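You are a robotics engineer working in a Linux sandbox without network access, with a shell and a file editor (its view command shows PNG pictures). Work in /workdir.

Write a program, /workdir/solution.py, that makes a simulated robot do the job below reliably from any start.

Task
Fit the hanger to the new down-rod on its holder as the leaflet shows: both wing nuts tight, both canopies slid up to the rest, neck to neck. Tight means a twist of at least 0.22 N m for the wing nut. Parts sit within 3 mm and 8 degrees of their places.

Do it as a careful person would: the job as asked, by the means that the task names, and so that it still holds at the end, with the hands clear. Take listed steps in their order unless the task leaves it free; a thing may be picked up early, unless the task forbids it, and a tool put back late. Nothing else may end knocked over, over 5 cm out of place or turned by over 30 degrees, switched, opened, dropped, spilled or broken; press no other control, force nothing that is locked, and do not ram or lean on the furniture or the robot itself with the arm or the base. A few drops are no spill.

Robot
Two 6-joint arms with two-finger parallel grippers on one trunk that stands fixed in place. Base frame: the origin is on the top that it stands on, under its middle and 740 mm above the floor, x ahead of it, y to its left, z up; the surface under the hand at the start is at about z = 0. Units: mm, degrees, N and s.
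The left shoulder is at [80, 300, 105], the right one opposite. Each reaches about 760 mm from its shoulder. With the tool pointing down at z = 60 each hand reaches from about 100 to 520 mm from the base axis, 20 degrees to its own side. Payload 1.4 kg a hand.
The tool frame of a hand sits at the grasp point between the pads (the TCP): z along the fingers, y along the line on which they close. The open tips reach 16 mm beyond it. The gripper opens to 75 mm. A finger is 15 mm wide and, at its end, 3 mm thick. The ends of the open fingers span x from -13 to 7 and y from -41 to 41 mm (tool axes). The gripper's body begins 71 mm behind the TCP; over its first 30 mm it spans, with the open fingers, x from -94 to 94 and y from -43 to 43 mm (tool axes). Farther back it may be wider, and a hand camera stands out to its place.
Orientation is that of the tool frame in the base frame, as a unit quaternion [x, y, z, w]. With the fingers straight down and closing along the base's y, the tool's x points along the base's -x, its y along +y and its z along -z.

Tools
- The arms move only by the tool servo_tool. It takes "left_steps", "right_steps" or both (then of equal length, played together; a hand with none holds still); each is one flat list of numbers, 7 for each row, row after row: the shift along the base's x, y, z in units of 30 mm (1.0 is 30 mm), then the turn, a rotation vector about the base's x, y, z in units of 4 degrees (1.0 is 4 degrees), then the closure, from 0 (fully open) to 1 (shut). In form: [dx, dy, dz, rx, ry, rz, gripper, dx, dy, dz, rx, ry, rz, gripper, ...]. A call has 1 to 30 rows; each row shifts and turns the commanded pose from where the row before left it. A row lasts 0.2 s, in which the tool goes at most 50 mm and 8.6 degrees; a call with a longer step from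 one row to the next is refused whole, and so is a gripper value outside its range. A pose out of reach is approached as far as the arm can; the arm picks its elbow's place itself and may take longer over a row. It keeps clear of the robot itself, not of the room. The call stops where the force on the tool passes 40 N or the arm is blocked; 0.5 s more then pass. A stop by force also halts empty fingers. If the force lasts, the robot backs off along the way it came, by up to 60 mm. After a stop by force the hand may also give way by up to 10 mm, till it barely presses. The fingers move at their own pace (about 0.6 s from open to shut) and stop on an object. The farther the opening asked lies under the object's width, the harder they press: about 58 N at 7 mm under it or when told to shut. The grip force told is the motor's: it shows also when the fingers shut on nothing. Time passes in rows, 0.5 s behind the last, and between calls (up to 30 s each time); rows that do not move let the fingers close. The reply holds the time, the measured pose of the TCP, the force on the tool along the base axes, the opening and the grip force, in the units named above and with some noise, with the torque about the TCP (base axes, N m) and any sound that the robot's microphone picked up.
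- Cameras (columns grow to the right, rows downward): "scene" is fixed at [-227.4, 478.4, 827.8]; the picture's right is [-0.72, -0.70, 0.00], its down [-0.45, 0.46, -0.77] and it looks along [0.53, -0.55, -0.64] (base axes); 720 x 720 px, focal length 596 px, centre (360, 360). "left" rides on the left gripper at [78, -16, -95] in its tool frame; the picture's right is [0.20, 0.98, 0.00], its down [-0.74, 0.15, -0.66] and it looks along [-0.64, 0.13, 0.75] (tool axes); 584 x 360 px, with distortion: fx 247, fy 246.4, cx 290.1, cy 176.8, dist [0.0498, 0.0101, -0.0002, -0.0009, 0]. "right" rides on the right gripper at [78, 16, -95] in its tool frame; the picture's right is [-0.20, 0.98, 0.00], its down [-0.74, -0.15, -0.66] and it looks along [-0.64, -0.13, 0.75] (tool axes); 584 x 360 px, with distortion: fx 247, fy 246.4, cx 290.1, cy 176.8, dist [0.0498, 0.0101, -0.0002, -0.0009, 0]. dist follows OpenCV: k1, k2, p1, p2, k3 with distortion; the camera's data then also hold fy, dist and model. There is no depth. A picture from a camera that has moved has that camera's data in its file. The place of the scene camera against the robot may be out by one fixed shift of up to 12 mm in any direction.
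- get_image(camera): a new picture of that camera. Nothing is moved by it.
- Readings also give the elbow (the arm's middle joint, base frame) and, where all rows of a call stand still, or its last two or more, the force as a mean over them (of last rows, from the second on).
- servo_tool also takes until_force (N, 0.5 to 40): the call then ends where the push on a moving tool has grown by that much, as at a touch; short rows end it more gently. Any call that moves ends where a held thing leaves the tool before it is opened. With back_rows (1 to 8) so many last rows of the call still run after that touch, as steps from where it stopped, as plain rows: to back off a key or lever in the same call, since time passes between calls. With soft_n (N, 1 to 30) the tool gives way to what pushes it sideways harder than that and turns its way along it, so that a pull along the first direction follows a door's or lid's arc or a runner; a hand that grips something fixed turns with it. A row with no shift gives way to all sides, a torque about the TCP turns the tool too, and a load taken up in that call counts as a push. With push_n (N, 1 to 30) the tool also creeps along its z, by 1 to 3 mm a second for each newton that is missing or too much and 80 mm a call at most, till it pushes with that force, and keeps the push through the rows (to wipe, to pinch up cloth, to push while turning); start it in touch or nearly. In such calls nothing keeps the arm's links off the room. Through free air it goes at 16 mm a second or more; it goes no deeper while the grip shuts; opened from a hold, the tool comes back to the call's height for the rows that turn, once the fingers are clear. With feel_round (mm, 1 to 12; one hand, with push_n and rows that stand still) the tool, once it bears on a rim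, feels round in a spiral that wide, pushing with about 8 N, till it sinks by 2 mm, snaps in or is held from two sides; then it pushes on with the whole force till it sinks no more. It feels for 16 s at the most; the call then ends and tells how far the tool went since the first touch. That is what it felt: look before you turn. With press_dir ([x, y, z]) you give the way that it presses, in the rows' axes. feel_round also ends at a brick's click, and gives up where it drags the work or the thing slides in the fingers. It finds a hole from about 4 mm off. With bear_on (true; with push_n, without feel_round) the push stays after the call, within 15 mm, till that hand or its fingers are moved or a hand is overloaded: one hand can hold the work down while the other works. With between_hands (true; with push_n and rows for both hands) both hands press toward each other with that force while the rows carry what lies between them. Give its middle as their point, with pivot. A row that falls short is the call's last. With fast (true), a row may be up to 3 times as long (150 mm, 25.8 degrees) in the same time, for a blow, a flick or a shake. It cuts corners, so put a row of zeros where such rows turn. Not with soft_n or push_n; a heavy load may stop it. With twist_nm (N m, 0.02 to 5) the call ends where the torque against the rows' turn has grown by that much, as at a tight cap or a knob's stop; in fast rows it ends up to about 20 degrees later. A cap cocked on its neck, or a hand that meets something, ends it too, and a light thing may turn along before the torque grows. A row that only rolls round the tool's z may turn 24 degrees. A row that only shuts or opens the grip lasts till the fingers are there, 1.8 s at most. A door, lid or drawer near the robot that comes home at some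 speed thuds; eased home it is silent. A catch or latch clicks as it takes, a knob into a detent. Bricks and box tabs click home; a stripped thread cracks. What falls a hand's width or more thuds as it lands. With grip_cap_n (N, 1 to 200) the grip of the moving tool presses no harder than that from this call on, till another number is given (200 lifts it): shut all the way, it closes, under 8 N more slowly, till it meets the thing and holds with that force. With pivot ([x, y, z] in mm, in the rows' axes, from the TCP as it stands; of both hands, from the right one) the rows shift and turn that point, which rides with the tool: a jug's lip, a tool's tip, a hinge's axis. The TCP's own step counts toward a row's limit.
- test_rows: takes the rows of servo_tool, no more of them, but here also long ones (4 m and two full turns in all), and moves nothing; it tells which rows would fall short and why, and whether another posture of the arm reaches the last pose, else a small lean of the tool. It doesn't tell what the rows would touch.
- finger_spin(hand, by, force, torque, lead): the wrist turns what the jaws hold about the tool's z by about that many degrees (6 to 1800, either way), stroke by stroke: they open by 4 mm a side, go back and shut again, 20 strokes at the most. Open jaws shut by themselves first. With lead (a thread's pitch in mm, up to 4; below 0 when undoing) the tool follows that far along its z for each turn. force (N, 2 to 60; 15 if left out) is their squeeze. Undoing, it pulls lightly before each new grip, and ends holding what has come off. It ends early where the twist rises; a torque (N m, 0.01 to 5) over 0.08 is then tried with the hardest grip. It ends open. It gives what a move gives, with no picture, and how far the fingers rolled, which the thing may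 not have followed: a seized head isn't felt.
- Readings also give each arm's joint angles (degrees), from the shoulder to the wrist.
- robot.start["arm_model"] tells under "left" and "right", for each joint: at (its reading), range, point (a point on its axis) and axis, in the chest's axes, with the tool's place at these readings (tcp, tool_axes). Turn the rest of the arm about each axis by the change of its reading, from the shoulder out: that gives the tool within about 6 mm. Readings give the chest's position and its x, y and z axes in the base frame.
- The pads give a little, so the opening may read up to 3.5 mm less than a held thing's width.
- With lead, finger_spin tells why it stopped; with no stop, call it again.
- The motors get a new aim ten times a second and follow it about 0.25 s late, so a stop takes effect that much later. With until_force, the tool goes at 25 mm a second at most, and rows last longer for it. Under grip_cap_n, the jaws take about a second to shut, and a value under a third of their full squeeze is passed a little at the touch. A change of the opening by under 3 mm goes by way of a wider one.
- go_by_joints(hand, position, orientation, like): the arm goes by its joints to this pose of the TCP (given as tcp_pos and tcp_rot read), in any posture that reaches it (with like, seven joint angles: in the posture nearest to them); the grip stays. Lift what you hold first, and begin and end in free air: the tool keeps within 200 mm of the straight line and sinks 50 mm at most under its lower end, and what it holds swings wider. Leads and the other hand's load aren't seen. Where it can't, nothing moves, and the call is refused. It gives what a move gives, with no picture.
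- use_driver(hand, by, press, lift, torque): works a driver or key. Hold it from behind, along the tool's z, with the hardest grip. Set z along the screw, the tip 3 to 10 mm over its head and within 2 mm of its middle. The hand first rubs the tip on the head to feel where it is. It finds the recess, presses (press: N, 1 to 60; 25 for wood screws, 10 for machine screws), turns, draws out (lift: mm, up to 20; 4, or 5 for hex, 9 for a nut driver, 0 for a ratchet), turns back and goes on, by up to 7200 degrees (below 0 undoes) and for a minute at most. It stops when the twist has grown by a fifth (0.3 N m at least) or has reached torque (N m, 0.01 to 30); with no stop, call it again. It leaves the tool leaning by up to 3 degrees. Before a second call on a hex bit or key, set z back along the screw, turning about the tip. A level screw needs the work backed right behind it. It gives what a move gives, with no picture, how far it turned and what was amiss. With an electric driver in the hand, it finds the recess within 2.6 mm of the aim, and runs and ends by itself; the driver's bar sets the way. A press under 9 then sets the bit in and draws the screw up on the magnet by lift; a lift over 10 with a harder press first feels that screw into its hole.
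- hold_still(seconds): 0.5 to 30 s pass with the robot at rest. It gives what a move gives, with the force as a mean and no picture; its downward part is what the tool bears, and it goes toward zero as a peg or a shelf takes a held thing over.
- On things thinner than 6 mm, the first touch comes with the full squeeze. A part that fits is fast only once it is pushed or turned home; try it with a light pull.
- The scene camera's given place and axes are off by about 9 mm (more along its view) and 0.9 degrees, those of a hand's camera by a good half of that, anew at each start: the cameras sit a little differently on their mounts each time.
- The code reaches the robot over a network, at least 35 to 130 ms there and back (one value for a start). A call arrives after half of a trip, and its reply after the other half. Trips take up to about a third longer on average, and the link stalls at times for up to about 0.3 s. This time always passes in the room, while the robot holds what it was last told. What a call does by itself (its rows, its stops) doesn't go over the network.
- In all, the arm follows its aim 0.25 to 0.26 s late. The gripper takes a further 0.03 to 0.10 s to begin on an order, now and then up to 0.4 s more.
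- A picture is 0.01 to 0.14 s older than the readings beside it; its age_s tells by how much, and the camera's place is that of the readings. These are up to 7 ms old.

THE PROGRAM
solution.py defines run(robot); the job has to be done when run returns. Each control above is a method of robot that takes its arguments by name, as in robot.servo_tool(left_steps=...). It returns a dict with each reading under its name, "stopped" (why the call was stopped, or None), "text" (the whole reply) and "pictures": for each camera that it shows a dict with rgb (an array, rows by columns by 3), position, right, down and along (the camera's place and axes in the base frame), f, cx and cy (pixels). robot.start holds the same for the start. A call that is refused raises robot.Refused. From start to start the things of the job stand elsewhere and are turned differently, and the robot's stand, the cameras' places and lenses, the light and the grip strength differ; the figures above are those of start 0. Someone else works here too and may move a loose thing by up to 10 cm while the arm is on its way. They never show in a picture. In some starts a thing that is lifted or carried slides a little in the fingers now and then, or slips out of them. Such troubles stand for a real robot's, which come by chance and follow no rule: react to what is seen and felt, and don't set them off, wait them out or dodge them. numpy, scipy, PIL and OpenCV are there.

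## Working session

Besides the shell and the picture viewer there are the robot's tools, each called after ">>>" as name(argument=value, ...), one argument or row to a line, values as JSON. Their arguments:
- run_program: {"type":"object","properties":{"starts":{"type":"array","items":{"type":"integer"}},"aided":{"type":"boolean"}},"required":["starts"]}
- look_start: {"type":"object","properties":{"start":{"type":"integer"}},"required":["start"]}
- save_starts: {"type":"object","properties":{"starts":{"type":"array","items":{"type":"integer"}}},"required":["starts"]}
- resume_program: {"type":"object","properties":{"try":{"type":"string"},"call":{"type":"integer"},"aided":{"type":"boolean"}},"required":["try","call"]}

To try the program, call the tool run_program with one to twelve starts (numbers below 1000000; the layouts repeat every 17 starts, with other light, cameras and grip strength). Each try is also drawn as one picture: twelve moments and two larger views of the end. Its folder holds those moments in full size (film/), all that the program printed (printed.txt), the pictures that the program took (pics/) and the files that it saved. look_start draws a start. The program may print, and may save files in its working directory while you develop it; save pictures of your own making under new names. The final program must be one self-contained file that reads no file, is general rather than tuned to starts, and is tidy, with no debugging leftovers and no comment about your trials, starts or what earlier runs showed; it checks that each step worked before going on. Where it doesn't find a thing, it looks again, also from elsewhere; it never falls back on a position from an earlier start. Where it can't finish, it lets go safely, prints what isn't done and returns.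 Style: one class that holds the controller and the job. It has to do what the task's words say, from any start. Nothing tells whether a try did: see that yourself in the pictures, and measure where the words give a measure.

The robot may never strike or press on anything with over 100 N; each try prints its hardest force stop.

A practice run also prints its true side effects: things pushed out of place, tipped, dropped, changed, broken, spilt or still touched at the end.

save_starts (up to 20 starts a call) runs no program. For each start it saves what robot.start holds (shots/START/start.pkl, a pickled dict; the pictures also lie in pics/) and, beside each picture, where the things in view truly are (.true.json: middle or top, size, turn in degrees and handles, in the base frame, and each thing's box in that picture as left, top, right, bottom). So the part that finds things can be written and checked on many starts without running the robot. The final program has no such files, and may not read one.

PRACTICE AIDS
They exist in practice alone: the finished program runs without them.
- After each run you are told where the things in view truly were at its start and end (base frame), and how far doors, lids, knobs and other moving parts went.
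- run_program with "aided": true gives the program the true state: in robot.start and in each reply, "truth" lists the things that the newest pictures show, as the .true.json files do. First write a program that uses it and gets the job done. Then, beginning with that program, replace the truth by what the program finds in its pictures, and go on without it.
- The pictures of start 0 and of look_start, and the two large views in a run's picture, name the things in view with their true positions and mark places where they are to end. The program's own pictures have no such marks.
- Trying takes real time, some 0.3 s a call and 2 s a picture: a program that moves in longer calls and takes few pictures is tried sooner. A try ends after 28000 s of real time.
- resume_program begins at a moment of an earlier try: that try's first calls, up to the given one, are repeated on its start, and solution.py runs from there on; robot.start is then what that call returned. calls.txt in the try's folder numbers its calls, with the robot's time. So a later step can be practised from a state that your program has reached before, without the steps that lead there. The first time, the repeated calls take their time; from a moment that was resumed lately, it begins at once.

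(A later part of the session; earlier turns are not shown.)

```bash
cd /workdir && sed -n 330,842p src/e_job.py | head -c 29000
```

```text
        """
        chance, count = self.chance, 4000
        points = np.atleast_2d(points)[chance.integers(len(np.atleast_2d(points)), size=count)]
        towards = unit(np.c_[chance.uniform(-1, 1, (count, 2)) * np.tan(np.radians(steep)), -np.ones(count)])
        rays = unit(np.c_[chance.uniform(-0.35, 0.35, count), chance.uniform(-0.45, -0.12, count), np.ones(count)])
        frames = []
        for ahead, other in ((towards, chance.normal(size=(count, 3))), (rays, X)):
            aside = unit(np.cross(ahead, other))
            frames.append(np.stack([aside, np.cross(ahead, aside), ahead], -1))
        cameras, ranges = np.tile(np.eye(4), (count, 1, 1)), chance.uniform(near, far, count)
        cameras[:, :3, :3] = frames[0] @ frames[1].transpose(0, 2, 1)
        cameras[:, :3, 3] = points - towards * ranges[:, None]
        tools = cameras @ inverse(arm.mount)
        joints, costs = self.reach_costs(arm, tools)
        costs += self.effort(arm, joints) + (ranges - near) / 40 + 6 * (1 + towards[:, 2])
        for direction in unlike:
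            costs += 8 * np.maximum(1 - np.degrees(np.arccos(np.clip(towards @ direction, -1, 1))) / 35, 0)
        order = np.argsort(costs)[:min(np.isfinite(costs).sum(), 600)]
        balls, solids, gap = self.balls(arm), self.obstacles(arm), 18 + self.unsureness(arm)
        for first in range(0, len(order), 50):
            batch = order[first:first + 50]
            sight = points[batch, None] - towards[batch, None] * np.linspace(12, near, 25)[:, None]
            free = gaps_to(BENCH_SOLIDS, sight, np.linspace(1, 10, 25)) > 0
            free &= clearance(self.root(arm), joints[batch], balls, solids) > gap
            if free.any():
                yield tools[batch[free]]

    def effort(self, arm, joints):
        return np.abs((joints - self.posture(arm)) * [1, 1, 1, 0.6, 0.6, 0.4]).max(-1) / 40

    def holds_for(self, arm, thing, frame, solids):
        """The grasps of the thing lying at this frame that the arm can make: holds in its frame, widths and costs."""
        tools, widths = grasps_of(thing.kind, frame)
        costs = (np.degrees(np.arccos(-tools[:, 2, 2].clip(-1, 1))) / 35) ** 2
        for width in set(widths):
            own = tools[widths == width]
            costs[widths == width] += self.pose_costs(arm, visits(own, 25 * Z), width + thing.kind.slack, solids)
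        able = np.isfinite(costs)
        return Record(holds=inverse(frame) @ tools[able], widths=widths[able], costs=costs[able])

    def plan(self, arm, thing, grasps, target, solids):
        """The best of these grasps with which the arm takes the thing to the target, or None."""
        kind, best = thing.kind, None
        goals = np.concatenate([frame @ kind.symmetries for frame in target.frames])
        for width in set(grasps.widths):
            holds = grasps.holds[grasps.widths == width]
            ends = (goals[:, None] @ holds).reshape(-1, 4, 4)
            stages = visits(ends, -target.way * (target.entry + target.approach))
            stages += [(turned(np.eye(4), turn(Z, -angle), target.marks[0]) @ stages[0][0], 6)
                       for angle in np.arange(target.sweep, 0, -30)]
            costs = self.pose_costs(arm, stages, width + kind.slack - 2, solids)
            sight = unit(np.repeat(goals[:, :3, 3], len(holds), 0) - (ends @ arm.mount)[:, :3, 3])
            costs = (costs + 6 * target.care * (1 + sight[:, 2])).reshape(len(goals), -1)
            costs += grasps.costs[grasps.widths == width]
            goal, hold = np.unravel_index(costs.argmin(), costs.shape)
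            if costs.min() < (best.cost if best else np.inf):
                best = Record(arm=arm, thing=thing, target=target, cost=costs.min(), hold=holds[hold], width=width,
                              goal=goals[goal], staging=False)
        return best

    def best_plan(self, thing, grasps, targets, solids):
        """The best plan of both arms; the later targets are second choices."""
        best = None
        for rank, target in enumerate(targets):
            for hand, arm in self.arms.items():
                if len(grasps[hand].holds) and (best is None or best.cost > 1.5 * rank):
                    plan = self.plan(arm, thing, grasps[hand], target, solids[hand])
                    if plan and (best is None or plan.cost + 1.5 * rank < best.cost):
                        best, plan.cost = plan, plan.cost + 1.5 * rank
        return best

    def free_spots(self, thing):
        """Places on the mat with room around them, the roomiest and handiest first."""
        spots = lattice(np.arange(-300, -40, 20), np.arange(-620, 380, 20), [20])
        solids = self.obstacles(self.arms["left"], [thing], planning=True)
        room = distances(solids, spots * [1, 1, 0.2]).min(0) - min(thing.kind.radius, 60)
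        reach = np.min([np.abs(np.linalg.norm(spots - self.root(arm)[:3, 3], axis=1) - 370)
                        for arm in self.arms.values()], 0)
        merit = np.minimum(room, 60) - reach / 5 - np.linalg.norm(spots - thing.frame[:3, 3], axis=1) / 20
        chosen = []
        for spot in spots[np.argsort(-merit)][:(room > 12).sum()]:
            if room[(spots == spot).all(1)][0] > 12 and all(np.linalg.norm(spot - other) > 70 for other in chosen):
                chosen.append(spot)
        return np.array(chosen) * [1, 1, 0]

    def staging_plan(self, thing, grasps, targets, solids, limit):
        """A plan to lay the thing down where it can be taken anew for the targets, at a cost under the limit."""
        kind, best, found = thing.kind, None, 0
        rests = kind.rests[1:2] if kind is CANOPY else kind.rests[:1]
        rounded = kind.turns > 2 and kind is not CANOPY
        for spot in self.free_spots(thing):
            for rest, yaw in [(rest, yaw) for rest in rests for yaw in range(0, 1 if rounded else 360, 30)]:
                frame = pose(spot, turn(Z, yaw)) @ rest
                if distances(solids["left"], apply(frame, kind.corners[::5])).min() < 8:
                    continue
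                anew = {hand: self.holds_for(arm, thing, frame, solids[hand]) for hand, arm in self.arms.items()}
                second = self.best_plan(thing, anew, targets, solids)
                if second and second.cost < limit:
                    first = self.best_plan(thing, grasps, [target_of([frame], care=0.2)], solids)
                    if first and max(first.cost, second.cost) < limit:
                        found += 1
                        first.cost, first.staging = first.cost + second.cost, True
                        best = first if best is None or first.cost < best.cost else best
            if found > 2 or best and best.cost < 6:
                break
        return best

    def choose(self, kind, targets):
        """Which part of the kind to take and how: straight to a target if that is easy, else to a better place."""
        options = []
        for thing in self.things:
            if thing.kind is kind and not thing.done:
                solids = {hand: self.obstacles(arm, [thing], planning=True) for hand, arm in self.arms.items()}
                grasps = {hand: self.holds_for(arm, thing, thing.frame, solids[hand]) for hand, arm in self.arms.items()}
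                options.append((self.best_plan(thing, grasps, targets, solids), thing, grasps, solids))
        direct = min((plan for plan, *_ in options if plan), key=lambda plan: plan.cost, default=None)
        if direct and (direct.cost < 7 or direct.thing.staged):
            return direct
        options.sort(key=lambda option: min(np.min(own.costs, initial=99) for own in option[2].values()))
        for _, thing, grasps, solids in options:
            if any(len(own.holds) for own in grasps.values()):
                staging = self.staging_plan(thing, grasps, targets, solids, direct.cost - 1 if direct else np.inf)
                if staging:
                    return staging
        return direct

    # ---- looking over the bench ----

    def find_stand(self):
        """Where the robot stands at the bench, roughly, from the scene camera."""
        picture = self.robot.get_image(camera="scene")["pictures"]["scene"]
        found = find_bench(Record(rgb=picture["rgb"], lens=lens_of(picture), camera=camera_of(picture), hidden=None,
                                  fields={}))
        stand = inverse(found.frame)
        self.errors[:3] = *stand[:2, 3], heading(stand[:3, 0])
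        return found.share

    def sights(self, arm, view, cameras, spots):
        """How well cameras with this view's lens and fingers would see each spot, from 0 to 1."""
        local = (spots - cameras[:, None, :3, 3]) @ cameras[:, :3, :3]
        pixels, ranges = to_pixels(view.lens, local), np.linalg.norm(local, axis=2)
        seen = (local[..., 2] > 20) & in_frame(view.lens, pixels, 15)
        seen &= sample(cv2.dilate(view.hidden, np.ones((21, 21))), pixels, cv2.INTER_NEAREST) == 0
        solids = np.r_[BENCH_SOLIDS, moved(ROBOT_SOLIDS, self.stand())]
        some = seen.any(0)
        seen[:, some] &= ~screened(solids[solids[:, 2] > 19], cameras[:, :3, 3], spots[some])
        steep = (cameras[:, 2:3, 3] - spots[:, 2]) / ranges
        return seen * np.clip((420 - ranges) / 100, 0, 1) * np.clip((steep - 0.4) / 0.2, 0, 1)

    def best_lookout(self, arm, view, spots, needs, unlike=()):
        """The tool pose that shows most of what is still needed of the spots, and how much that is."""
        batches = list(self.lookouts(arm, spots[needs > 0], 200, 310, unlike, steep=40))
        if not batches:
            return None, 0
        tools = np.concatenate(batches)[:250]
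        gains = np.minimum(self.sights(arm, view, tools @ arm.mount, spots[needs > 0]), needs[needs > 0]).sum(1)
        merits = gains / (4 + self.effort(arm, joints_for(self.root(arm), tools)))
        for direction in unlike:
            merits *= np.clip(np.linalg.norm((tools @ arm.mount)[:, :3, 2] - direction, axis=1) / 0.6, 0.05, 1)
        return tools[merits.argmax()], gains[merits.argmax()]

    def anchor(self, arm):
        """Learn the arm's errors from views of the wooden fixtures from several sides."""
        edges = BENCH_MESH.edges[BENCH_MESH.edges[..., 2].min(1) > 1]
        lengths = np.linalg.norm(edges[:, 1] - edges[:, 0], axis=1)
        edges = edges[self.chance.choice(len(edges), 300, p=lengths / lengths.sum())]
        marks = edges[:, 0] + self.chance.uniform(size=(300, 1)) * (edges[:, 1] - edges[:, 0]) + Z
        self.set_jaws(arm, 0)
        view, views, tried = self.picture(arm), [], []
        for _ in range(8):
            tool, _ = self.best_lookout(arm, view, marks, np.ones(len(marks)), tried)
            if tool is not None:
                self.travel(arm, tool, still=3)
                view = self.look(arm)
                tried.append(view.camera[:3, 2])
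                views += [view] * view.anchored
            if len(views) == 3:
                return views
        raise Trouble("the holder is not seen")

    def survey(self, spots, views=(), times=2.0):
        """Take pictures till each spot has been seen so many times, as far as the arms can."""
        views, needs = list(views), np.full(len(spots), times)
        for view in views:
            needs -= self.sights(view.arm, view, view.camera[None], spots)[0]
        reaches = {hand: np.linalg.norm(spots - self.root(arm)[:3, 3], axis=1) for hand, arm in self.arms.items()}
        for arm in self.arms.values():
            own = (reaches[arm.name] < 700) & (reaches[arm.name] <= reaches[self.other(arm).name])
            view = None
            while (own * needs).max() > 0.3 and len(views) < 40:
                if view is None:
                    self.park(self.other(arm))
                    self.set_jaws(arm, 0)
                    view = self.picture(arm)
                tool, gain = self.best_lookout(arm, view, spots, own * needs)
                self.say("gain", gain, np.maximum(own * needs, 0).sum())  #dev
                if gain < min(7, len(spots) / 20):
                    break
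                self.travel(arm, tool, still=3)
                view = self.look(arm)
                views.append(view)
                needs -= self.sights(arm, view, view.camera[None], spots)[0]
        return views

    # ---- seeing parts closely ----

    def watch(self, thing):
        """Carry this thing's pose along with the arms' errors from now on."""
        self.watched = thing
        self.doubt[WATCHED, :] = self.doubt[:, WATCHED] = 0
        if thing:
            self.doubt[WATCHED, WATCHED] = thing.spread @ thing.spread.T

    def refine(self, arm, thing, view, leeways=(0.0, 2.5), least=0.33):
        """Improve a resting thing's pose from the arm's newest view; False where it is not seen there."""
        if thing is not self.watched:
            self.watch(thing)
        slopes = -self.camera_slopes(arm, thing.frame[:3, 3])
        slopes[:, WATCHED] = np.eye(6)
        around, best = self.scenery([thing]), None
        for leeway in leeways:
            doubt = self.doubt.copy()
            doubt[WATCHED, WATCHED] += spread_of(leeway, leeway, 0.3 * leeway, leeway, leeway, 3 * leeway) ** 2
            spread = root_of(slopes @ doubt @ slopes.T + VIEW_NOISE ** 2)
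            found = locate([view], thing.kind, thing.frame, spread, around)
            self.last = found  #dev
            if found.support > 6 and found.share > (best[0].share + 0.15 if best else least):
                best = found, slopes, spread, doubt
            if found.share > 0.62:
                break
        if best:
            self.absorb(*best)
            view.camera = self.tool(arm) @ arm.mount
        return best is not None

    def refine_grip(self, arm, views):
        """Measure how the load lies in the fingers, which it may have slid between; False where it is not seen."""
        load, kind = arm.load, arm.load.thing.kind
        fingers = finger_mesh(arm.width)
        around = joined(fingers, box(-900, 900, -900, 900, 300, 301, OTHER))
        close = [Record(rgb=view.rgb, lens=view.lens, camera=arm.mount, hidden=None, fields={}) for view in views]
        band = np.zeros(views[0].rgb.shape[:2], np.uint8)
        band[int(project(close[0], [[-5, -40, -60], [-5, 40, -60]])[:, 1].min()) - 12:] = 1
        for pixel in outline(close[0], fingers, np.eye(4), placed(kind.mesh, load.grip), spacing=1).pixels:
            cv2.circle(band, tuple(pixel.round().astype(int).tolist()), 1, 1, -1)
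        for view in close:
            view.hidden = band
        found = locate(close, kind, load.taken, load.doubt, around)
        self.fits = [found]  #dev
        if found.share < 0.85 * load.share:
            slid = locate(close, kind, load.taken, widened(load.doubt, SLIDE), around)
            self.fits.append(slid)  #dev
            if slid.support > 1.25 * found.support + 4 and slid.share > found.share + 0.1:
                found, load.taken, load.doubt = slid, slid.frame, widened(slid.spread, GRIP_DOUBT)
        if found.share < 0.25:
            return False
        load.grip, load.spread, load.share = found.frame, found.spread, found.share
        self.carry_along(arm, self.tool(arm))
        return True

    # ---- picking up and putting in place ----

    def grasp(self, plan):
        """Close in on the plan's part by sight and take hold of it."""
        arm, thing, kind = plan.arm, plan.thing, plan.thing.kind
        self.park(self.other(arm))
        arm.closure = 1 - (plan.width + kind.slack) / OPEN
        self.travel(arm, backed(thing.frame @ plan.hold, 40), still=3)
        for distance in (min(kind.radius / 3 + 7, 18), 0):
            if not self.refine(arm, thing, self.look(arm)):
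                raise Missing(thing)
            tool = thing.frame @ plan.hold
            if distance:
                self.glide(arm, backed(tool, distance), still=3)
        if kind is STRAP or kind is WASHER:
            self.settle(arm, shifted(tool, 3 * Z), tolerance=0.8, tries=3)
            self.glide(arm, shifted(tool, -1.3 * Z), speed=2.5, still=1)
        else:
            self.settle(arm, tool, tolerance=0.7, tries=3)
        self.shut(arm, kind.force)
        if not max(plan.width - 4.5, 0.4) < arm.width < plan.width + 2.5:
            raise Trouble(f"the fingers missed the {kind.name}")
        grip = inverse(self.tool(arm)) @ thing.frame
        grip[1, 3] = inverse(plan.hold)[1, 3]
        self.watch(None)
        arm.load = Record(thing=thing, grip=grip, taken=grip, doubt=GRIP_DOUBT, spread=GRIP_DOUBT, share=0.5,
                          width=arm.width)

    def check_load(self, arm):
        """Look at the load and measure how it lies in the fingers."""
        view = self.look(arm)
        if abs(arm.width - arm.load.width) > 3 or arm.width < 0.4 or not self.refine_grip(arm, [view]):
            raise Trouble(f"the {arm.load.thing.kind.name} has slipped")
        return view

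    def let_go(self, arm, frame, spread):
        """Open the fingers on a load that rests at this frame, draw back and look whether it does."""
        thing = arm.load.thing
        self.set_jaws(arm, arm.load.width + thing.kind.slack)
        thing.frame, thing.spread, arm.load = frame, spread, None
        self.glide(arm, backed(self.tool(arm), 40), speed=8, still=3)
        view = self.look(arm)
        return view, self.refine(arm, thing, view)

    def put_down(self, arm, goal):
        self.travel(arm, shifted(goal, 18 * Z) @ inverse(arm.load.grip), still=2)
        self.check_load(arm)
        self.glide(arm, shifted(goal, -0.7 * Z) @ inverse(arm.load.grip), speed=3, still=2)
        thing = arm.load.thing
        if not self.let_go(arm, goal, spread_of(2, 2, 0.3, 2, 2, 5))[1]:
            raise Missing(thing)

    def measure_carriers(self, arm, view, way):
        """Find how the bolts stand in their pockets or, for what goes along it, how the rod lies."""
        for thing, play in [(self.rod, ROD_PLAY)] if way is Y else [(bolt, BOLT_PLAY) for bolt in self.bolts]:
            thing.spread = widened(thing.spread * 0.5, play)
            self.watch(thing)
            self.refine(arm, thing, view, leeways=(0.0,), least=0.4)
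        self.watch(None)

    def lined_up(self, goal, target, depth):
        """The goal, moved sideways to where the bolts or the rod are at that depth past their ends."""
        if target.way is Y:
            along = self.rod.frame[:3, 0] * np.sign(self.rod.frame[1, 0])
            post = self.rod.frame[:3, 3] + (max(depth, 0) - 150.2) * along
            return shifted(turned(goal, turn_onto(Y, along), target.marks[0]), (post - target.marks[0]) * [1, 0, 1])
        if not target.bolts:
            return goal
        posts = np.array([apply(self.bolts[k].frame, (21 - max(depth, 0)) * Z) for k in target.bolts])
        offsets = (posts - target.marks) * [1, 1, 0]
        yaw = np.degrees((offsets[-1, 0] - offsets[0, 0]) / PITCH)
        return shifted(turned(goal, turn(Z, yaw)), offsets.mean(0))

    def progress(self, plan, depth):
        """How far the load's bores have at least gone onto their places, and how far they are off them sideways."""
        target = plan.target
        offsets = (apply(self.lined_up(plan.goal, target, depth) @ inverse(plan.goal), target.marks)
                   - apply(plan.thing.frame @ inverse(plan.goal), target.marks))
        along = offsets @ target.way
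        return target.entry - along.max(), np.linalg.norm(offsets - along[:, None] * target.way, axis=1).max()

    def tool_for(self, plan, depth):
        """The tool pose that holds the load at this depth on its place."""
        place, target = self.lined_up(plan.goal, plan.target, depth), plan.target
        return shifted(place, (depth - target.entry) * target.way + plan.aside) @ inverse(plan.arm.load.grip)

    def engage(self, plan, push, enough):
        """Start the load onto its place by light tries, till a picture shows it centred and deep enough."""
        arm, target, way = plan.arm, plan.target, plan.target.way
        plan.aside = np.zeros(3)
        self.travel(arm, self.tool_for(plan, -target.approach), still=2)
        view = self.check_load(arm)
        sight = unit(np.cross(way, np.cross(target.marks.mean(0) - view.camera[:3, 3], way)))
        for attempt in range(12):
            if way is Y or plan.thing.kind is NUT:
                self.measure_carriers(arm, view, way)
            self.glide(arm, self.tool_for(plan, -5), still=3)
            view = self.check_load(arm)
            plan.aside = PECKS[attempt % len(PECKS)] @ [sight, np.cross(way, sight)]
            self.settle(arm, self.tool_for(plan, -2), way, tries=4)
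            self.glide(arm, self.tool_for(plan, push), speed=2.0, still=2)
            short = difference(self.tool_for(plan, push), self.tool(arm))[:3] @ way
            view = self.check_load(arm)
            depth, off = self.progress(plan, push)
            self.say("try", attempt, short, "depth", depth, "off", off)  #dev
            if enough(short, depth, off):
                return
        raise Trouble(f"the {plan.thing.kind.name} does not go onto its place")

    def slide_home(self, plan, depth):
        """Carry the load on from this depth in stages, easing back and looking where it sticks, and let go of it."""
        arm, thing, target, way, jams = plan.arm, plan.thing, plan.target, plan.target.way, 0
        while depth < target.entry + 1:
            depth = min(depth + (10 if way is Y else 7), target.entry + 1)
            self.glide(arm, self.tool_for(plan, depth), speed=2.5, still=1)
            error = difference(self.tool_for(plan, min(depth, target.entry)), self.tool(arm))[:3]
            self.say("down", depth, error)  #dev
            if error @ way > 2.8 or np.linalg.norm(np.cross(error, way)) > 3:
                jams += 1
                if jams > 4:
                    raise Trouble(f"the {thing.kind.name} jams")
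                depth -= max(error @ way, 0) + 2
                self.glide(arm, self.tool_for(plan, depth), still=3)
                self.check_load(arm)
        self.check_load(arm)
        self.say("home", target.entry, self.progress(plan, depth))  #dev
        view, seen = self.let_go(arm, self.lined_up(plan.goal, target, depth), spread_of(0.6, 0.6, 0.4, 1, 1, 1.5))
        if thing.kind is BOLT:
            self.bolts.append(thing)
        if thing.kind is ROD:
            self.rod = thing
        self.measure_carriers(arm, view, way)

    def push_canopy(self, thing, target):
        """Take a canopy that hangs on the rod anew and slide it home."""
        left = (target.frames[0] - thing.frame)[1, 3]
        solids = {hand: self.obstacles(arm, [thing, self.rod], planning=True) for hand, arm in self.arms.items()}
        start = shifted(target.frames[0], -left * Y)
        grasps = {hand: self.holds_for(arm, thing, start, solids[hand]) for hand, arm in self.arms.items()}
        plans = [self.plan(arm, Record(kind=Record(**{**vars(CANOPY), "symmetries": np.eye(4)[None]})), grasps[hand],
                           target_of(target.frames, way=Y, approach=left / 2), solids[hand])
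                 for hand, arm in self.arms.items() if len(grasps[hand].holds)]
        plan = min(filter(None, plans), key=lambda plan: plan.cost, default=None)
        if plan is None:
            raise Trouble("the canopy cannot be reached on the rod")
        plan.thing, plan.target, plan.aside, thing.frame = thing, target, np.zeros(3), start
        thing.spread = spread_of(1, 1, 1, 4, 1, 2)
        self.watch(None)
        self.grasp(plan)
        self.slide_home(plan, target.entry - left)

    # ---- the wing nuts ----

    def stroke(self, arm, axis, start, angle, **options):
        """Turn the hand clockwise about the upright axis, from the tool pose start, following the thread."""
        angles = np.linspace(0, angle, int(abs(angle) / 7.8) + 2)[1:]
        tools = [shifted(turned(start, turn(Z, -part), axis), -LEAD * part / 360 * Z) for part in angles]
        return self.follow(arm, joints_for(self.root(arm), np.array(tools)), **options)

    def start_nut(self, plan):
        """Set the nut on its bolt's end and give it a first turn under a light push."""
        arm, nut = plan.arm, plan.thing
        self.engage(plan, 3, lambda short, depth, off: depth > 0.7 and off < 1.2)
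        plan.axis = apply(self.bolts[plan.target.bolts[0]].frame, 21 * Z)
        plan.last_yaw, plan.frictions = heading(plan.goal[:3, 0]) - plan.target.sweep, [0.1]
        self.stroke(arm, plan.axis, self.tool_for(plan, 3), plan.target.sweep, still=1, twist_nm=0.3)
        self.check_load(arm)
        arm.load, nut.plan = None, plan
        nut.frame = pose((*plan.axis[:2], nut.frame[2, 3]), turn(Z, heading(nut.frame[:3, 0])))

    def nut_grip(self, plan, angle):
        """The tool pose at the nut's present height, that far before the end of the hand's stroke."""
        return pose((*plan.axis[:2], plan.thing.frame[2, 3]), turn(Z, plan.last_yaw + angle)) @ plan.hold

    def tighten(self, plan, snug=False):
        """Turn the nut by quarter turns, held in turn by its hub and its wings' ends, till the twist is reached."""
        arm, nut, least = plan.arm, plan.thing, min(plan.target.sweep - 90, 45)

        def room():
            return least + (heading(nut.frame[:3, 0]) - plan.last_yaw - least) % 90

        def now():
            return wrap(heading((self.tool(arm) @ inverse(plan.hold))[:3, 0]) - plan.last_yaw - 60) + 60

        for count in range(60):
            self.set_jaws(arm, 50)
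            self.stroke(arm, plan.axis, self.nut_grip(plan, now()), now() - room() - 2, still=2)
            nut.spread = spread_of(0.4, 0.4, 0.4, 1, 1, 5)
            self.watch(nut)
            seen = self.refine(arm, nut, self.look(arm), least=0.45)
            angle, height = room(), nut.frame[2, 3]
            self.say("nut", count, seen, nut.frame[:3, 3], angle)  #dev
            if count == 12 and height > NUT_HEIGHT + 7:
                raise Trouble("the wing nut does not run down its thread")
            if abs(angle - now()) > 4:
                self.glide(arm, self.nut_grip(plan, angle))
            self.shut(arm, NUT.force)
            if arm.width < 10:
                raise Missing(nut)
            start = shifted(self.nut_grip(plan, angle), -Z * (height > NUT_HEIGHT + 6.5))
            if not snug and self.stroke(arm, plan.axis, start, angle, twist_nm=0.22):
                plan.frictions.append(self.reply[arm.name + "_torque"][2])
            twist = self.reply[arm.name + "_torque"][2] - np.median(plan.frictions)
            while now() > 4 and twist < TIGHT:
                self.stroke(arm, plan.axis, self.nut_grip(plan, now() - 2.5 * max(twist, 0) / 0.55), 5, still=2)
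                twist = self.reply[arm.name + "_torque"][2] - np.median(plan.frictions)
                self.say("twist", now(), twist)  #dev
            nut.frame = shifted(turned(nut.frame, turn(Z, now() - angle)), -LEAD * (angle - now()) / 360 * Z)
            snug = twist > 0.13
            if twist >= TIGHT:
                if height > NUT_HEIGHT + 2.5:
                    raise Trouble("the wing nut binds on its thread")
                self.set_jaws(arm, 50)
                self.watch(None)
                self.glide(arm, shifted(self.tool(arm), 35 * Z), speed=8)
                return
        raise Trouble("the wing nut does not come tight")

    def retighten(self, nut):
        plan, arm = nut.plan, nut.plan.arm
        self.park(self.other(arm))
        arm.closure = 1 - 50 / OPEN
        self.travel(arm, shifted(self.nut_grip(plan, 60), 35 * Z), still=2)
        self.look(arm)
        self.glide(arm, self.nut_grip(plan, 60))
        self.tighten(plan, snug=True)

    # ---- the job ----

    def fit_part(self, kind, targets):
        """Fetch a part of this kind and fit it; False where it had to be laid down for another grasp first."""
        plan = self.choose(kind, targets)
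        if plan is None:
            raise Trouble(f"no {kind.name} can be taken to its place")
        arm, thing = plan.arm, plan.thing
        self.say("PLAN", kind.name, arm.name, plan.cost, plan.staging, plan.width, plan.goal[:3, 3], plan.target.sweep)  #dev
        self.grasp(plan)
        self.glide(arm, shifted(self.tool(arm), 25 * Z), still=2)
        self.check_load(arm)
        if plan.staging:
            thing.staged = True
            self.put_down(arm, plan.goal)
            return False
        if kind is NUT:
            self.start_nut(plan)
            self.tighten(plan)
        else:
            self.engage(plan, 5, lambda short, depth, off: short < 2.2 and depth > 2.5 and off < 3.5)
            self.slide_home(plan, 5)
        if plan.target is not targets[0] and kind is CANOPY:
            self.push_canopy(thing, targets[0])
        thing.done = True
        return True
```

```bash
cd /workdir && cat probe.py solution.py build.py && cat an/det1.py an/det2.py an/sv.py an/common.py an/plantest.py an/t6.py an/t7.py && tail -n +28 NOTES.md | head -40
```

```text
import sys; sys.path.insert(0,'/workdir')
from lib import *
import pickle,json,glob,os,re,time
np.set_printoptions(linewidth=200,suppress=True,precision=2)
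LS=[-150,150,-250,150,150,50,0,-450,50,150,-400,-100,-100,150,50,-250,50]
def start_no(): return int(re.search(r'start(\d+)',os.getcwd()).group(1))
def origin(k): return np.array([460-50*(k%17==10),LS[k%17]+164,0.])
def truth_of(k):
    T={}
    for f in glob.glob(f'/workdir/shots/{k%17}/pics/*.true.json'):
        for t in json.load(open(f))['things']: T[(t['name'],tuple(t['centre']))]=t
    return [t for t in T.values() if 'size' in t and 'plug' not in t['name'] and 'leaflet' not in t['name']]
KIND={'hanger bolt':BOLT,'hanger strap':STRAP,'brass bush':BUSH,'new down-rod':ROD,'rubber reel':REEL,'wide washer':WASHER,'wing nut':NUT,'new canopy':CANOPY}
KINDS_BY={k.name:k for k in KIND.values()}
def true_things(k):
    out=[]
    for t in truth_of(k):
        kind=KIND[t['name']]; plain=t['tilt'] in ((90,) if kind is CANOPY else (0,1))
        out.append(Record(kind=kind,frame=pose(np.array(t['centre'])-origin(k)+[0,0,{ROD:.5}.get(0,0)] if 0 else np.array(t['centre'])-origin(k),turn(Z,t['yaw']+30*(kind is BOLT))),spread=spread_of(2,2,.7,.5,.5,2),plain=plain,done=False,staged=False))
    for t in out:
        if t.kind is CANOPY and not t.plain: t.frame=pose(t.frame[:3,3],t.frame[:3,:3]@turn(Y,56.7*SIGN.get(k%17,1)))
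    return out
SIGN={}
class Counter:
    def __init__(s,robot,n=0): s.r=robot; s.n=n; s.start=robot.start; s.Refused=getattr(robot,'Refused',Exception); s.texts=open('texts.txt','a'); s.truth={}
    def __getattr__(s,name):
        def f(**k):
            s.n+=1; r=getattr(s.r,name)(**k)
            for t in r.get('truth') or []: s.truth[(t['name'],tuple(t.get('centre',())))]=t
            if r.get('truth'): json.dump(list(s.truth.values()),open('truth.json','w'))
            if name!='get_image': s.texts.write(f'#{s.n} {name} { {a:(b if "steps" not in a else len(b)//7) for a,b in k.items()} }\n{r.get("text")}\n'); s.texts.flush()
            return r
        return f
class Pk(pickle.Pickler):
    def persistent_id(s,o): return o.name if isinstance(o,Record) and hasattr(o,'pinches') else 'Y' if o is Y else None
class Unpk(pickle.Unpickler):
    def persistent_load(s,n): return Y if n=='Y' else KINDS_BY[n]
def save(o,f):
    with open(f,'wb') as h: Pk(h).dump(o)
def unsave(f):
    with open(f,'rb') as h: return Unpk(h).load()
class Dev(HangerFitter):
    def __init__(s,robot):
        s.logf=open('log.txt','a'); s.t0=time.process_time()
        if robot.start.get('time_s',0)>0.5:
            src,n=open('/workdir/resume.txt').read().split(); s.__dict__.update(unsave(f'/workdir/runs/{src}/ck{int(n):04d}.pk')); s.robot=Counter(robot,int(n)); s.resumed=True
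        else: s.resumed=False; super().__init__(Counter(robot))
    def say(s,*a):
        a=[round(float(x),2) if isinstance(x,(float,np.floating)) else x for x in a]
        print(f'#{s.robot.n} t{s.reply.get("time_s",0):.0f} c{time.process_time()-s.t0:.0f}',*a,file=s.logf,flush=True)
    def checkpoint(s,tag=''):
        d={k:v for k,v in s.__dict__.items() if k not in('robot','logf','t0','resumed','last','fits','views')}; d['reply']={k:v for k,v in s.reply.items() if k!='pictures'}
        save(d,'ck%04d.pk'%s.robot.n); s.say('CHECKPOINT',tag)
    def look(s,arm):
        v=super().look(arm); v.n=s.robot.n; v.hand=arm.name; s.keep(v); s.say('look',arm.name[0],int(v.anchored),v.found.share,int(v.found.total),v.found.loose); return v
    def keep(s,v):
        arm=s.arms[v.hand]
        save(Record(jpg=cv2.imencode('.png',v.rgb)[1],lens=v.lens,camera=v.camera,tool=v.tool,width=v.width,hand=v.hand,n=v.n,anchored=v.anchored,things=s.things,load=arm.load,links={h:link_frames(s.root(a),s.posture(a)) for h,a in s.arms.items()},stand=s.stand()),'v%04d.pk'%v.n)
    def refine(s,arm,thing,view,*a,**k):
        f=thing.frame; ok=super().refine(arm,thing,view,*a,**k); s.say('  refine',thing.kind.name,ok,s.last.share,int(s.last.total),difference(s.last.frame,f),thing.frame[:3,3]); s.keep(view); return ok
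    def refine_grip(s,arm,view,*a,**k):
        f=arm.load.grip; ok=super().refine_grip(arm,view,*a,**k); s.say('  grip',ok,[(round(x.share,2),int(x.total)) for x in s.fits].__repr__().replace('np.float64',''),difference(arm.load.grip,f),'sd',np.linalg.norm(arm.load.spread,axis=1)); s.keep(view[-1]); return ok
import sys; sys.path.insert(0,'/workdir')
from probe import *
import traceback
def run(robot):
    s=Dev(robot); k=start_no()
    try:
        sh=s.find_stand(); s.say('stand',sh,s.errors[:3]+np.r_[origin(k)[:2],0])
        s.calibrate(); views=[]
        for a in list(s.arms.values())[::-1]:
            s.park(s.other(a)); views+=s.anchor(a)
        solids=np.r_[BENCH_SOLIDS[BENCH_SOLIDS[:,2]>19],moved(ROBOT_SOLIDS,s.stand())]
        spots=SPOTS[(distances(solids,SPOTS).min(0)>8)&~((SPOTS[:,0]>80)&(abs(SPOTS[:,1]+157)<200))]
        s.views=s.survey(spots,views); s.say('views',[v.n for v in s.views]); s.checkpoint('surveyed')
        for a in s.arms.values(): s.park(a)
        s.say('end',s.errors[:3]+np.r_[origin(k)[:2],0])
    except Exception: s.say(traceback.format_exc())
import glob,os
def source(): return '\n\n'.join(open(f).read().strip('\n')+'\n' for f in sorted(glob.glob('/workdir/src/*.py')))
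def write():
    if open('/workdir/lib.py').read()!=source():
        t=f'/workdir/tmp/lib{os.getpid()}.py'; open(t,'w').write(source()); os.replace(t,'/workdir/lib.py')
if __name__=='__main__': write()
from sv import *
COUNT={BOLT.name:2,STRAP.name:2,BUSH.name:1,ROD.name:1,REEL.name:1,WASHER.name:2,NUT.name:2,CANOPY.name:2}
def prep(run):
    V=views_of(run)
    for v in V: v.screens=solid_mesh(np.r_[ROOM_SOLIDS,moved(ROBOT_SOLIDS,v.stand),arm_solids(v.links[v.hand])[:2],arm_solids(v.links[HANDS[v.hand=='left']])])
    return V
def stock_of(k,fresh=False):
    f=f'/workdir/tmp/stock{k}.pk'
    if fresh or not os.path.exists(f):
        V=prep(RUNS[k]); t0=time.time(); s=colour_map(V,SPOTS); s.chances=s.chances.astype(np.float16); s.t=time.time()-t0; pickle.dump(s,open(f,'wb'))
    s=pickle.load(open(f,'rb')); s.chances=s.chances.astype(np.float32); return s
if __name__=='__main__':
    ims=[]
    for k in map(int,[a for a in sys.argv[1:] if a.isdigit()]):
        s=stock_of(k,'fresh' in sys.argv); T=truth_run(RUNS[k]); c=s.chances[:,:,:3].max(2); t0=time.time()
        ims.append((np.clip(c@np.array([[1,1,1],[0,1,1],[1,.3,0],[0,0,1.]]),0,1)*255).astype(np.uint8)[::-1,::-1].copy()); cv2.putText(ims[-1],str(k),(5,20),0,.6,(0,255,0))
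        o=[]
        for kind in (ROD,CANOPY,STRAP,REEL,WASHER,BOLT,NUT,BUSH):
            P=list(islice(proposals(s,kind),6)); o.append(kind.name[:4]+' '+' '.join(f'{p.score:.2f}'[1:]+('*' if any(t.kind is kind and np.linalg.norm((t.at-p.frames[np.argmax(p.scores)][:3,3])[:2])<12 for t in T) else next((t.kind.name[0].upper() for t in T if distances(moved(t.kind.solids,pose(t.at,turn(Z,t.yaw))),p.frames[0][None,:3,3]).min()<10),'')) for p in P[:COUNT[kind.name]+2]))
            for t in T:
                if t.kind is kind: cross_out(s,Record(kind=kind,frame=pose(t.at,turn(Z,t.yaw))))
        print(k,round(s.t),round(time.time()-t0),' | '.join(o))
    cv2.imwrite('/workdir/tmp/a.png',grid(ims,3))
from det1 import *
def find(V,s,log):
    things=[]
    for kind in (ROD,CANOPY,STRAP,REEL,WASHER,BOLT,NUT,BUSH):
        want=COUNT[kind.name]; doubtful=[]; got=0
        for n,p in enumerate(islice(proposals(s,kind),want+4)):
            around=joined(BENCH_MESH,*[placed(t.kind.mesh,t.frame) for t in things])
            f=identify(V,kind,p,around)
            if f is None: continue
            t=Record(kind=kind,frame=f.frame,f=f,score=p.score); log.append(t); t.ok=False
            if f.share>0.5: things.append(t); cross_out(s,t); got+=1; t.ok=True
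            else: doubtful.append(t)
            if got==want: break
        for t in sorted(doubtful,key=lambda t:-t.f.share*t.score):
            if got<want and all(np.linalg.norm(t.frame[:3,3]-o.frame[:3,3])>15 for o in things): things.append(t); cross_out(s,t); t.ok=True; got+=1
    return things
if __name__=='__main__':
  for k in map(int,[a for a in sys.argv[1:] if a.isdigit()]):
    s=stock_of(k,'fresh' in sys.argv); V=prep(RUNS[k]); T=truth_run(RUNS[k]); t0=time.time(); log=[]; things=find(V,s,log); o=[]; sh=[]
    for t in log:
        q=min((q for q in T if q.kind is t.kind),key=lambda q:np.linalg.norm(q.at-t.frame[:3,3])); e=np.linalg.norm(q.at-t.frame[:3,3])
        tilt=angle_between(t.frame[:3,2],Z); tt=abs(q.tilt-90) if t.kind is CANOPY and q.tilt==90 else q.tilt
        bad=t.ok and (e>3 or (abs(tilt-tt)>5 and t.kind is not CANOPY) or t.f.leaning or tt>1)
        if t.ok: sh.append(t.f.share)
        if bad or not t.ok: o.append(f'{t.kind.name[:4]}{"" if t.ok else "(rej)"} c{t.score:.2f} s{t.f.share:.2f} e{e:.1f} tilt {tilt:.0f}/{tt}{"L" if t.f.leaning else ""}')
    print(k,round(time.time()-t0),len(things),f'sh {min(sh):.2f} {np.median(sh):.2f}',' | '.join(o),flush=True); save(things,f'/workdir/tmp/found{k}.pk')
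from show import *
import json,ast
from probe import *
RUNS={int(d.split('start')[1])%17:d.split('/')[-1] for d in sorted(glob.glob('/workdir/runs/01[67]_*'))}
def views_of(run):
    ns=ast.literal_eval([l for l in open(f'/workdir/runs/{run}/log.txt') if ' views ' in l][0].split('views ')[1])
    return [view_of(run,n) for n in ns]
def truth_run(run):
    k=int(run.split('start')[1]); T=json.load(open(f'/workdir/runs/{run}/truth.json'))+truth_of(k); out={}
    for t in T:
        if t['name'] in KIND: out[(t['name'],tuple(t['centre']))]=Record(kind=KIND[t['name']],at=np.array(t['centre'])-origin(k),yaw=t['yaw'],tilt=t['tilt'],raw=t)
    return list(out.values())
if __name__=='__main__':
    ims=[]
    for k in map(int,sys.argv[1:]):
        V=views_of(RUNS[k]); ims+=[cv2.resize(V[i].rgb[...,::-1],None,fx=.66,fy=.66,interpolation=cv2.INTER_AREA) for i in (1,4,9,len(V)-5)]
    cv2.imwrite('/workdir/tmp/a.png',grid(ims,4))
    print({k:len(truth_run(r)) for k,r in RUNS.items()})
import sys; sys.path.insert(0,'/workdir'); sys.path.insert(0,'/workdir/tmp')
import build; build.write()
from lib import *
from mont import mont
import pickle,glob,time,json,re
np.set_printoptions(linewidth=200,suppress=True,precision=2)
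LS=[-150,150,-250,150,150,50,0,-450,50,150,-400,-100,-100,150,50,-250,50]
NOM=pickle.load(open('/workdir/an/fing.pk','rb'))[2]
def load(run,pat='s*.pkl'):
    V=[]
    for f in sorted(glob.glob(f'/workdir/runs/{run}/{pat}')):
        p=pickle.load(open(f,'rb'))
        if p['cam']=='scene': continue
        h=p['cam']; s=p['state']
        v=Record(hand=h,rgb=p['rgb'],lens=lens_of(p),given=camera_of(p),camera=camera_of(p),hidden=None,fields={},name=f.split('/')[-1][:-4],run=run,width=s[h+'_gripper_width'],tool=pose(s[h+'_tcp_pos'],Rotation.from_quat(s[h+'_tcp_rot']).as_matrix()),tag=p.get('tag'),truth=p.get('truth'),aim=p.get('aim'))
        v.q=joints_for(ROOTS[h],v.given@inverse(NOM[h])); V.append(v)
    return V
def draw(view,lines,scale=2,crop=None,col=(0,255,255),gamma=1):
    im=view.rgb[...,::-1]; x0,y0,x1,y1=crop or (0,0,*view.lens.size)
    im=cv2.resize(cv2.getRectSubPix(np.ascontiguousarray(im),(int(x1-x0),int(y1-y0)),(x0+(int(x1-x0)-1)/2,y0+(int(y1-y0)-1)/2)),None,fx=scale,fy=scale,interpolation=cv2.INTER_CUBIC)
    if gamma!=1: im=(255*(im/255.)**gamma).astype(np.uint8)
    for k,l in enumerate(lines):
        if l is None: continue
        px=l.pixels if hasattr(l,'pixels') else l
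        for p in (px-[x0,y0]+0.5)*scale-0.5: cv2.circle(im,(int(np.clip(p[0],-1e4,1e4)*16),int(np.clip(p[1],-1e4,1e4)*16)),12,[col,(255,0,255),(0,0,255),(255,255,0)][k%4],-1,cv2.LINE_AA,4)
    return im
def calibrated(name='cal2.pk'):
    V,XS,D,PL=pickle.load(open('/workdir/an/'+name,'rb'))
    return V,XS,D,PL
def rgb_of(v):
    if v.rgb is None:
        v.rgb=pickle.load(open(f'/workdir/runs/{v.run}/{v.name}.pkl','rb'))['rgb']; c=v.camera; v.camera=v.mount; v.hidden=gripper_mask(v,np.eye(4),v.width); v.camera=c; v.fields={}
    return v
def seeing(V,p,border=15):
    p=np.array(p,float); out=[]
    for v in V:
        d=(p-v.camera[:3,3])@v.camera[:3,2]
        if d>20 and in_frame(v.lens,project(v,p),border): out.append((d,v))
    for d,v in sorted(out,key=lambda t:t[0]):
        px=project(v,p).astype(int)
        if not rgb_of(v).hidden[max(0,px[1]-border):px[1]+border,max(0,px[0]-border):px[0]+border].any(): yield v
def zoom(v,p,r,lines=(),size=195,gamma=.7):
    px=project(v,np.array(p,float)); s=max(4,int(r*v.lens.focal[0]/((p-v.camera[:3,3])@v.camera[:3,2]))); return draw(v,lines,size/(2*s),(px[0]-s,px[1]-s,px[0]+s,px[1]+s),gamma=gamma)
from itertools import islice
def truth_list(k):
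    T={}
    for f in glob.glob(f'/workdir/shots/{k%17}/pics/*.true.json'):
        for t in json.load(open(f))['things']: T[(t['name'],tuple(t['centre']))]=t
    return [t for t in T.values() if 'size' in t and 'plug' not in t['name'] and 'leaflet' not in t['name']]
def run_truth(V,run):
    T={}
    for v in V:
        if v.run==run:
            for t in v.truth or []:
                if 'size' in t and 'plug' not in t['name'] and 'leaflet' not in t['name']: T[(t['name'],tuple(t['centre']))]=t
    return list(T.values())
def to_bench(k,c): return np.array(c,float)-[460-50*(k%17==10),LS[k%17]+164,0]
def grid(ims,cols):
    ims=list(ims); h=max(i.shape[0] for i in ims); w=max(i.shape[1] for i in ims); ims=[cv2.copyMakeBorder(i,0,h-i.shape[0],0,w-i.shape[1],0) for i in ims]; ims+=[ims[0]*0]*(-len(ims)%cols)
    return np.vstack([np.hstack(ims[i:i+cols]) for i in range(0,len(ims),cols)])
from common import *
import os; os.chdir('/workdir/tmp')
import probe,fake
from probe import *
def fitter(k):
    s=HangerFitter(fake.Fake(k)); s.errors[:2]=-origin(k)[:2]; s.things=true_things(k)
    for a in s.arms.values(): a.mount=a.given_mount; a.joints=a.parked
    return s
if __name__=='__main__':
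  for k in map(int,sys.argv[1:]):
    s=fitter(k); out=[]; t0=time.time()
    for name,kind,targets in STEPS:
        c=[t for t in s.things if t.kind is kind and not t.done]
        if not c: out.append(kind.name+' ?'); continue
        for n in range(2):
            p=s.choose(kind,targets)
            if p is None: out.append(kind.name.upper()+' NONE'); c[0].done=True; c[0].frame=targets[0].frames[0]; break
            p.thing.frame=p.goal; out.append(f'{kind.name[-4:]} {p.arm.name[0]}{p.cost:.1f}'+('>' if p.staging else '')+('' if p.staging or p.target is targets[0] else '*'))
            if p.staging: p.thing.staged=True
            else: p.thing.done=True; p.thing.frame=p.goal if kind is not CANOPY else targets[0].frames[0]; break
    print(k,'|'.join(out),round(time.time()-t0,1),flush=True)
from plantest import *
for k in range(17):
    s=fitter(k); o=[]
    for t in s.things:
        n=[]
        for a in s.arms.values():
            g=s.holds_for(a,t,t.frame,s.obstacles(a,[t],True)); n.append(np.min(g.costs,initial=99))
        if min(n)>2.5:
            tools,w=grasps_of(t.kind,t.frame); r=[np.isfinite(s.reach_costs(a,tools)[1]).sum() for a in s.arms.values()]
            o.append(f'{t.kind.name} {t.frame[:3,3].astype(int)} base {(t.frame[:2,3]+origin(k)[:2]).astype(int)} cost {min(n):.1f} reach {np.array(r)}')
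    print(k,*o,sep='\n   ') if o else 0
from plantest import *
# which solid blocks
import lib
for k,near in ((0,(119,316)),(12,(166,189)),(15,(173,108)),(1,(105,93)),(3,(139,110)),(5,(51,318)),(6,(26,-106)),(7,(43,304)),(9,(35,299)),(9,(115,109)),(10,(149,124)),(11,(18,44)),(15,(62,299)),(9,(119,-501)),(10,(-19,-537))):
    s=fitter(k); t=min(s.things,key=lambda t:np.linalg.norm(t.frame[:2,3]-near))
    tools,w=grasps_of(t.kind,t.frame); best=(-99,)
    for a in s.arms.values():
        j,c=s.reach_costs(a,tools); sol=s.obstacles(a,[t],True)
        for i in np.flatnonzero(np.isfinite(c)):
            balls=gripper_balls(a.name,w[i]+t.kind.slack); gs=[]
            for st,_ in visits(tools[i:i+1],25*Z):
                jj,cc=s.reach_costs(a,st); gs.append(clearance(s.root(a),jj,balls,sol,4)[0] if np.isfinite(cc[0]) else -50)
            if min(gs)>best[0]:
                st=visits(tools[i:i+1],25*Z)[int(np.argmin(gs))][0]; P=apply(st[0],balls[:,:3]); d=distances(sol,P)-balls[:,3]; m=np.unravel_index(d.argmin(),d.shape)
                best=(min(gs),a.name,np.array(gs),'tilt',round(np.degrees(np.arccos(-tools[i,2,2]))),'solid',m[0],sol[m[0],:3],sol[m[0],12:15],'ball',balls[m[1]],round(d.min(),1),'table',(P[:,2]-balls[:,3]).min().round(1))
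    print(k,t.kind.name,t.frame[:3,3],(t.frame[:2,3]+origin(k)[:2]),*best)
```

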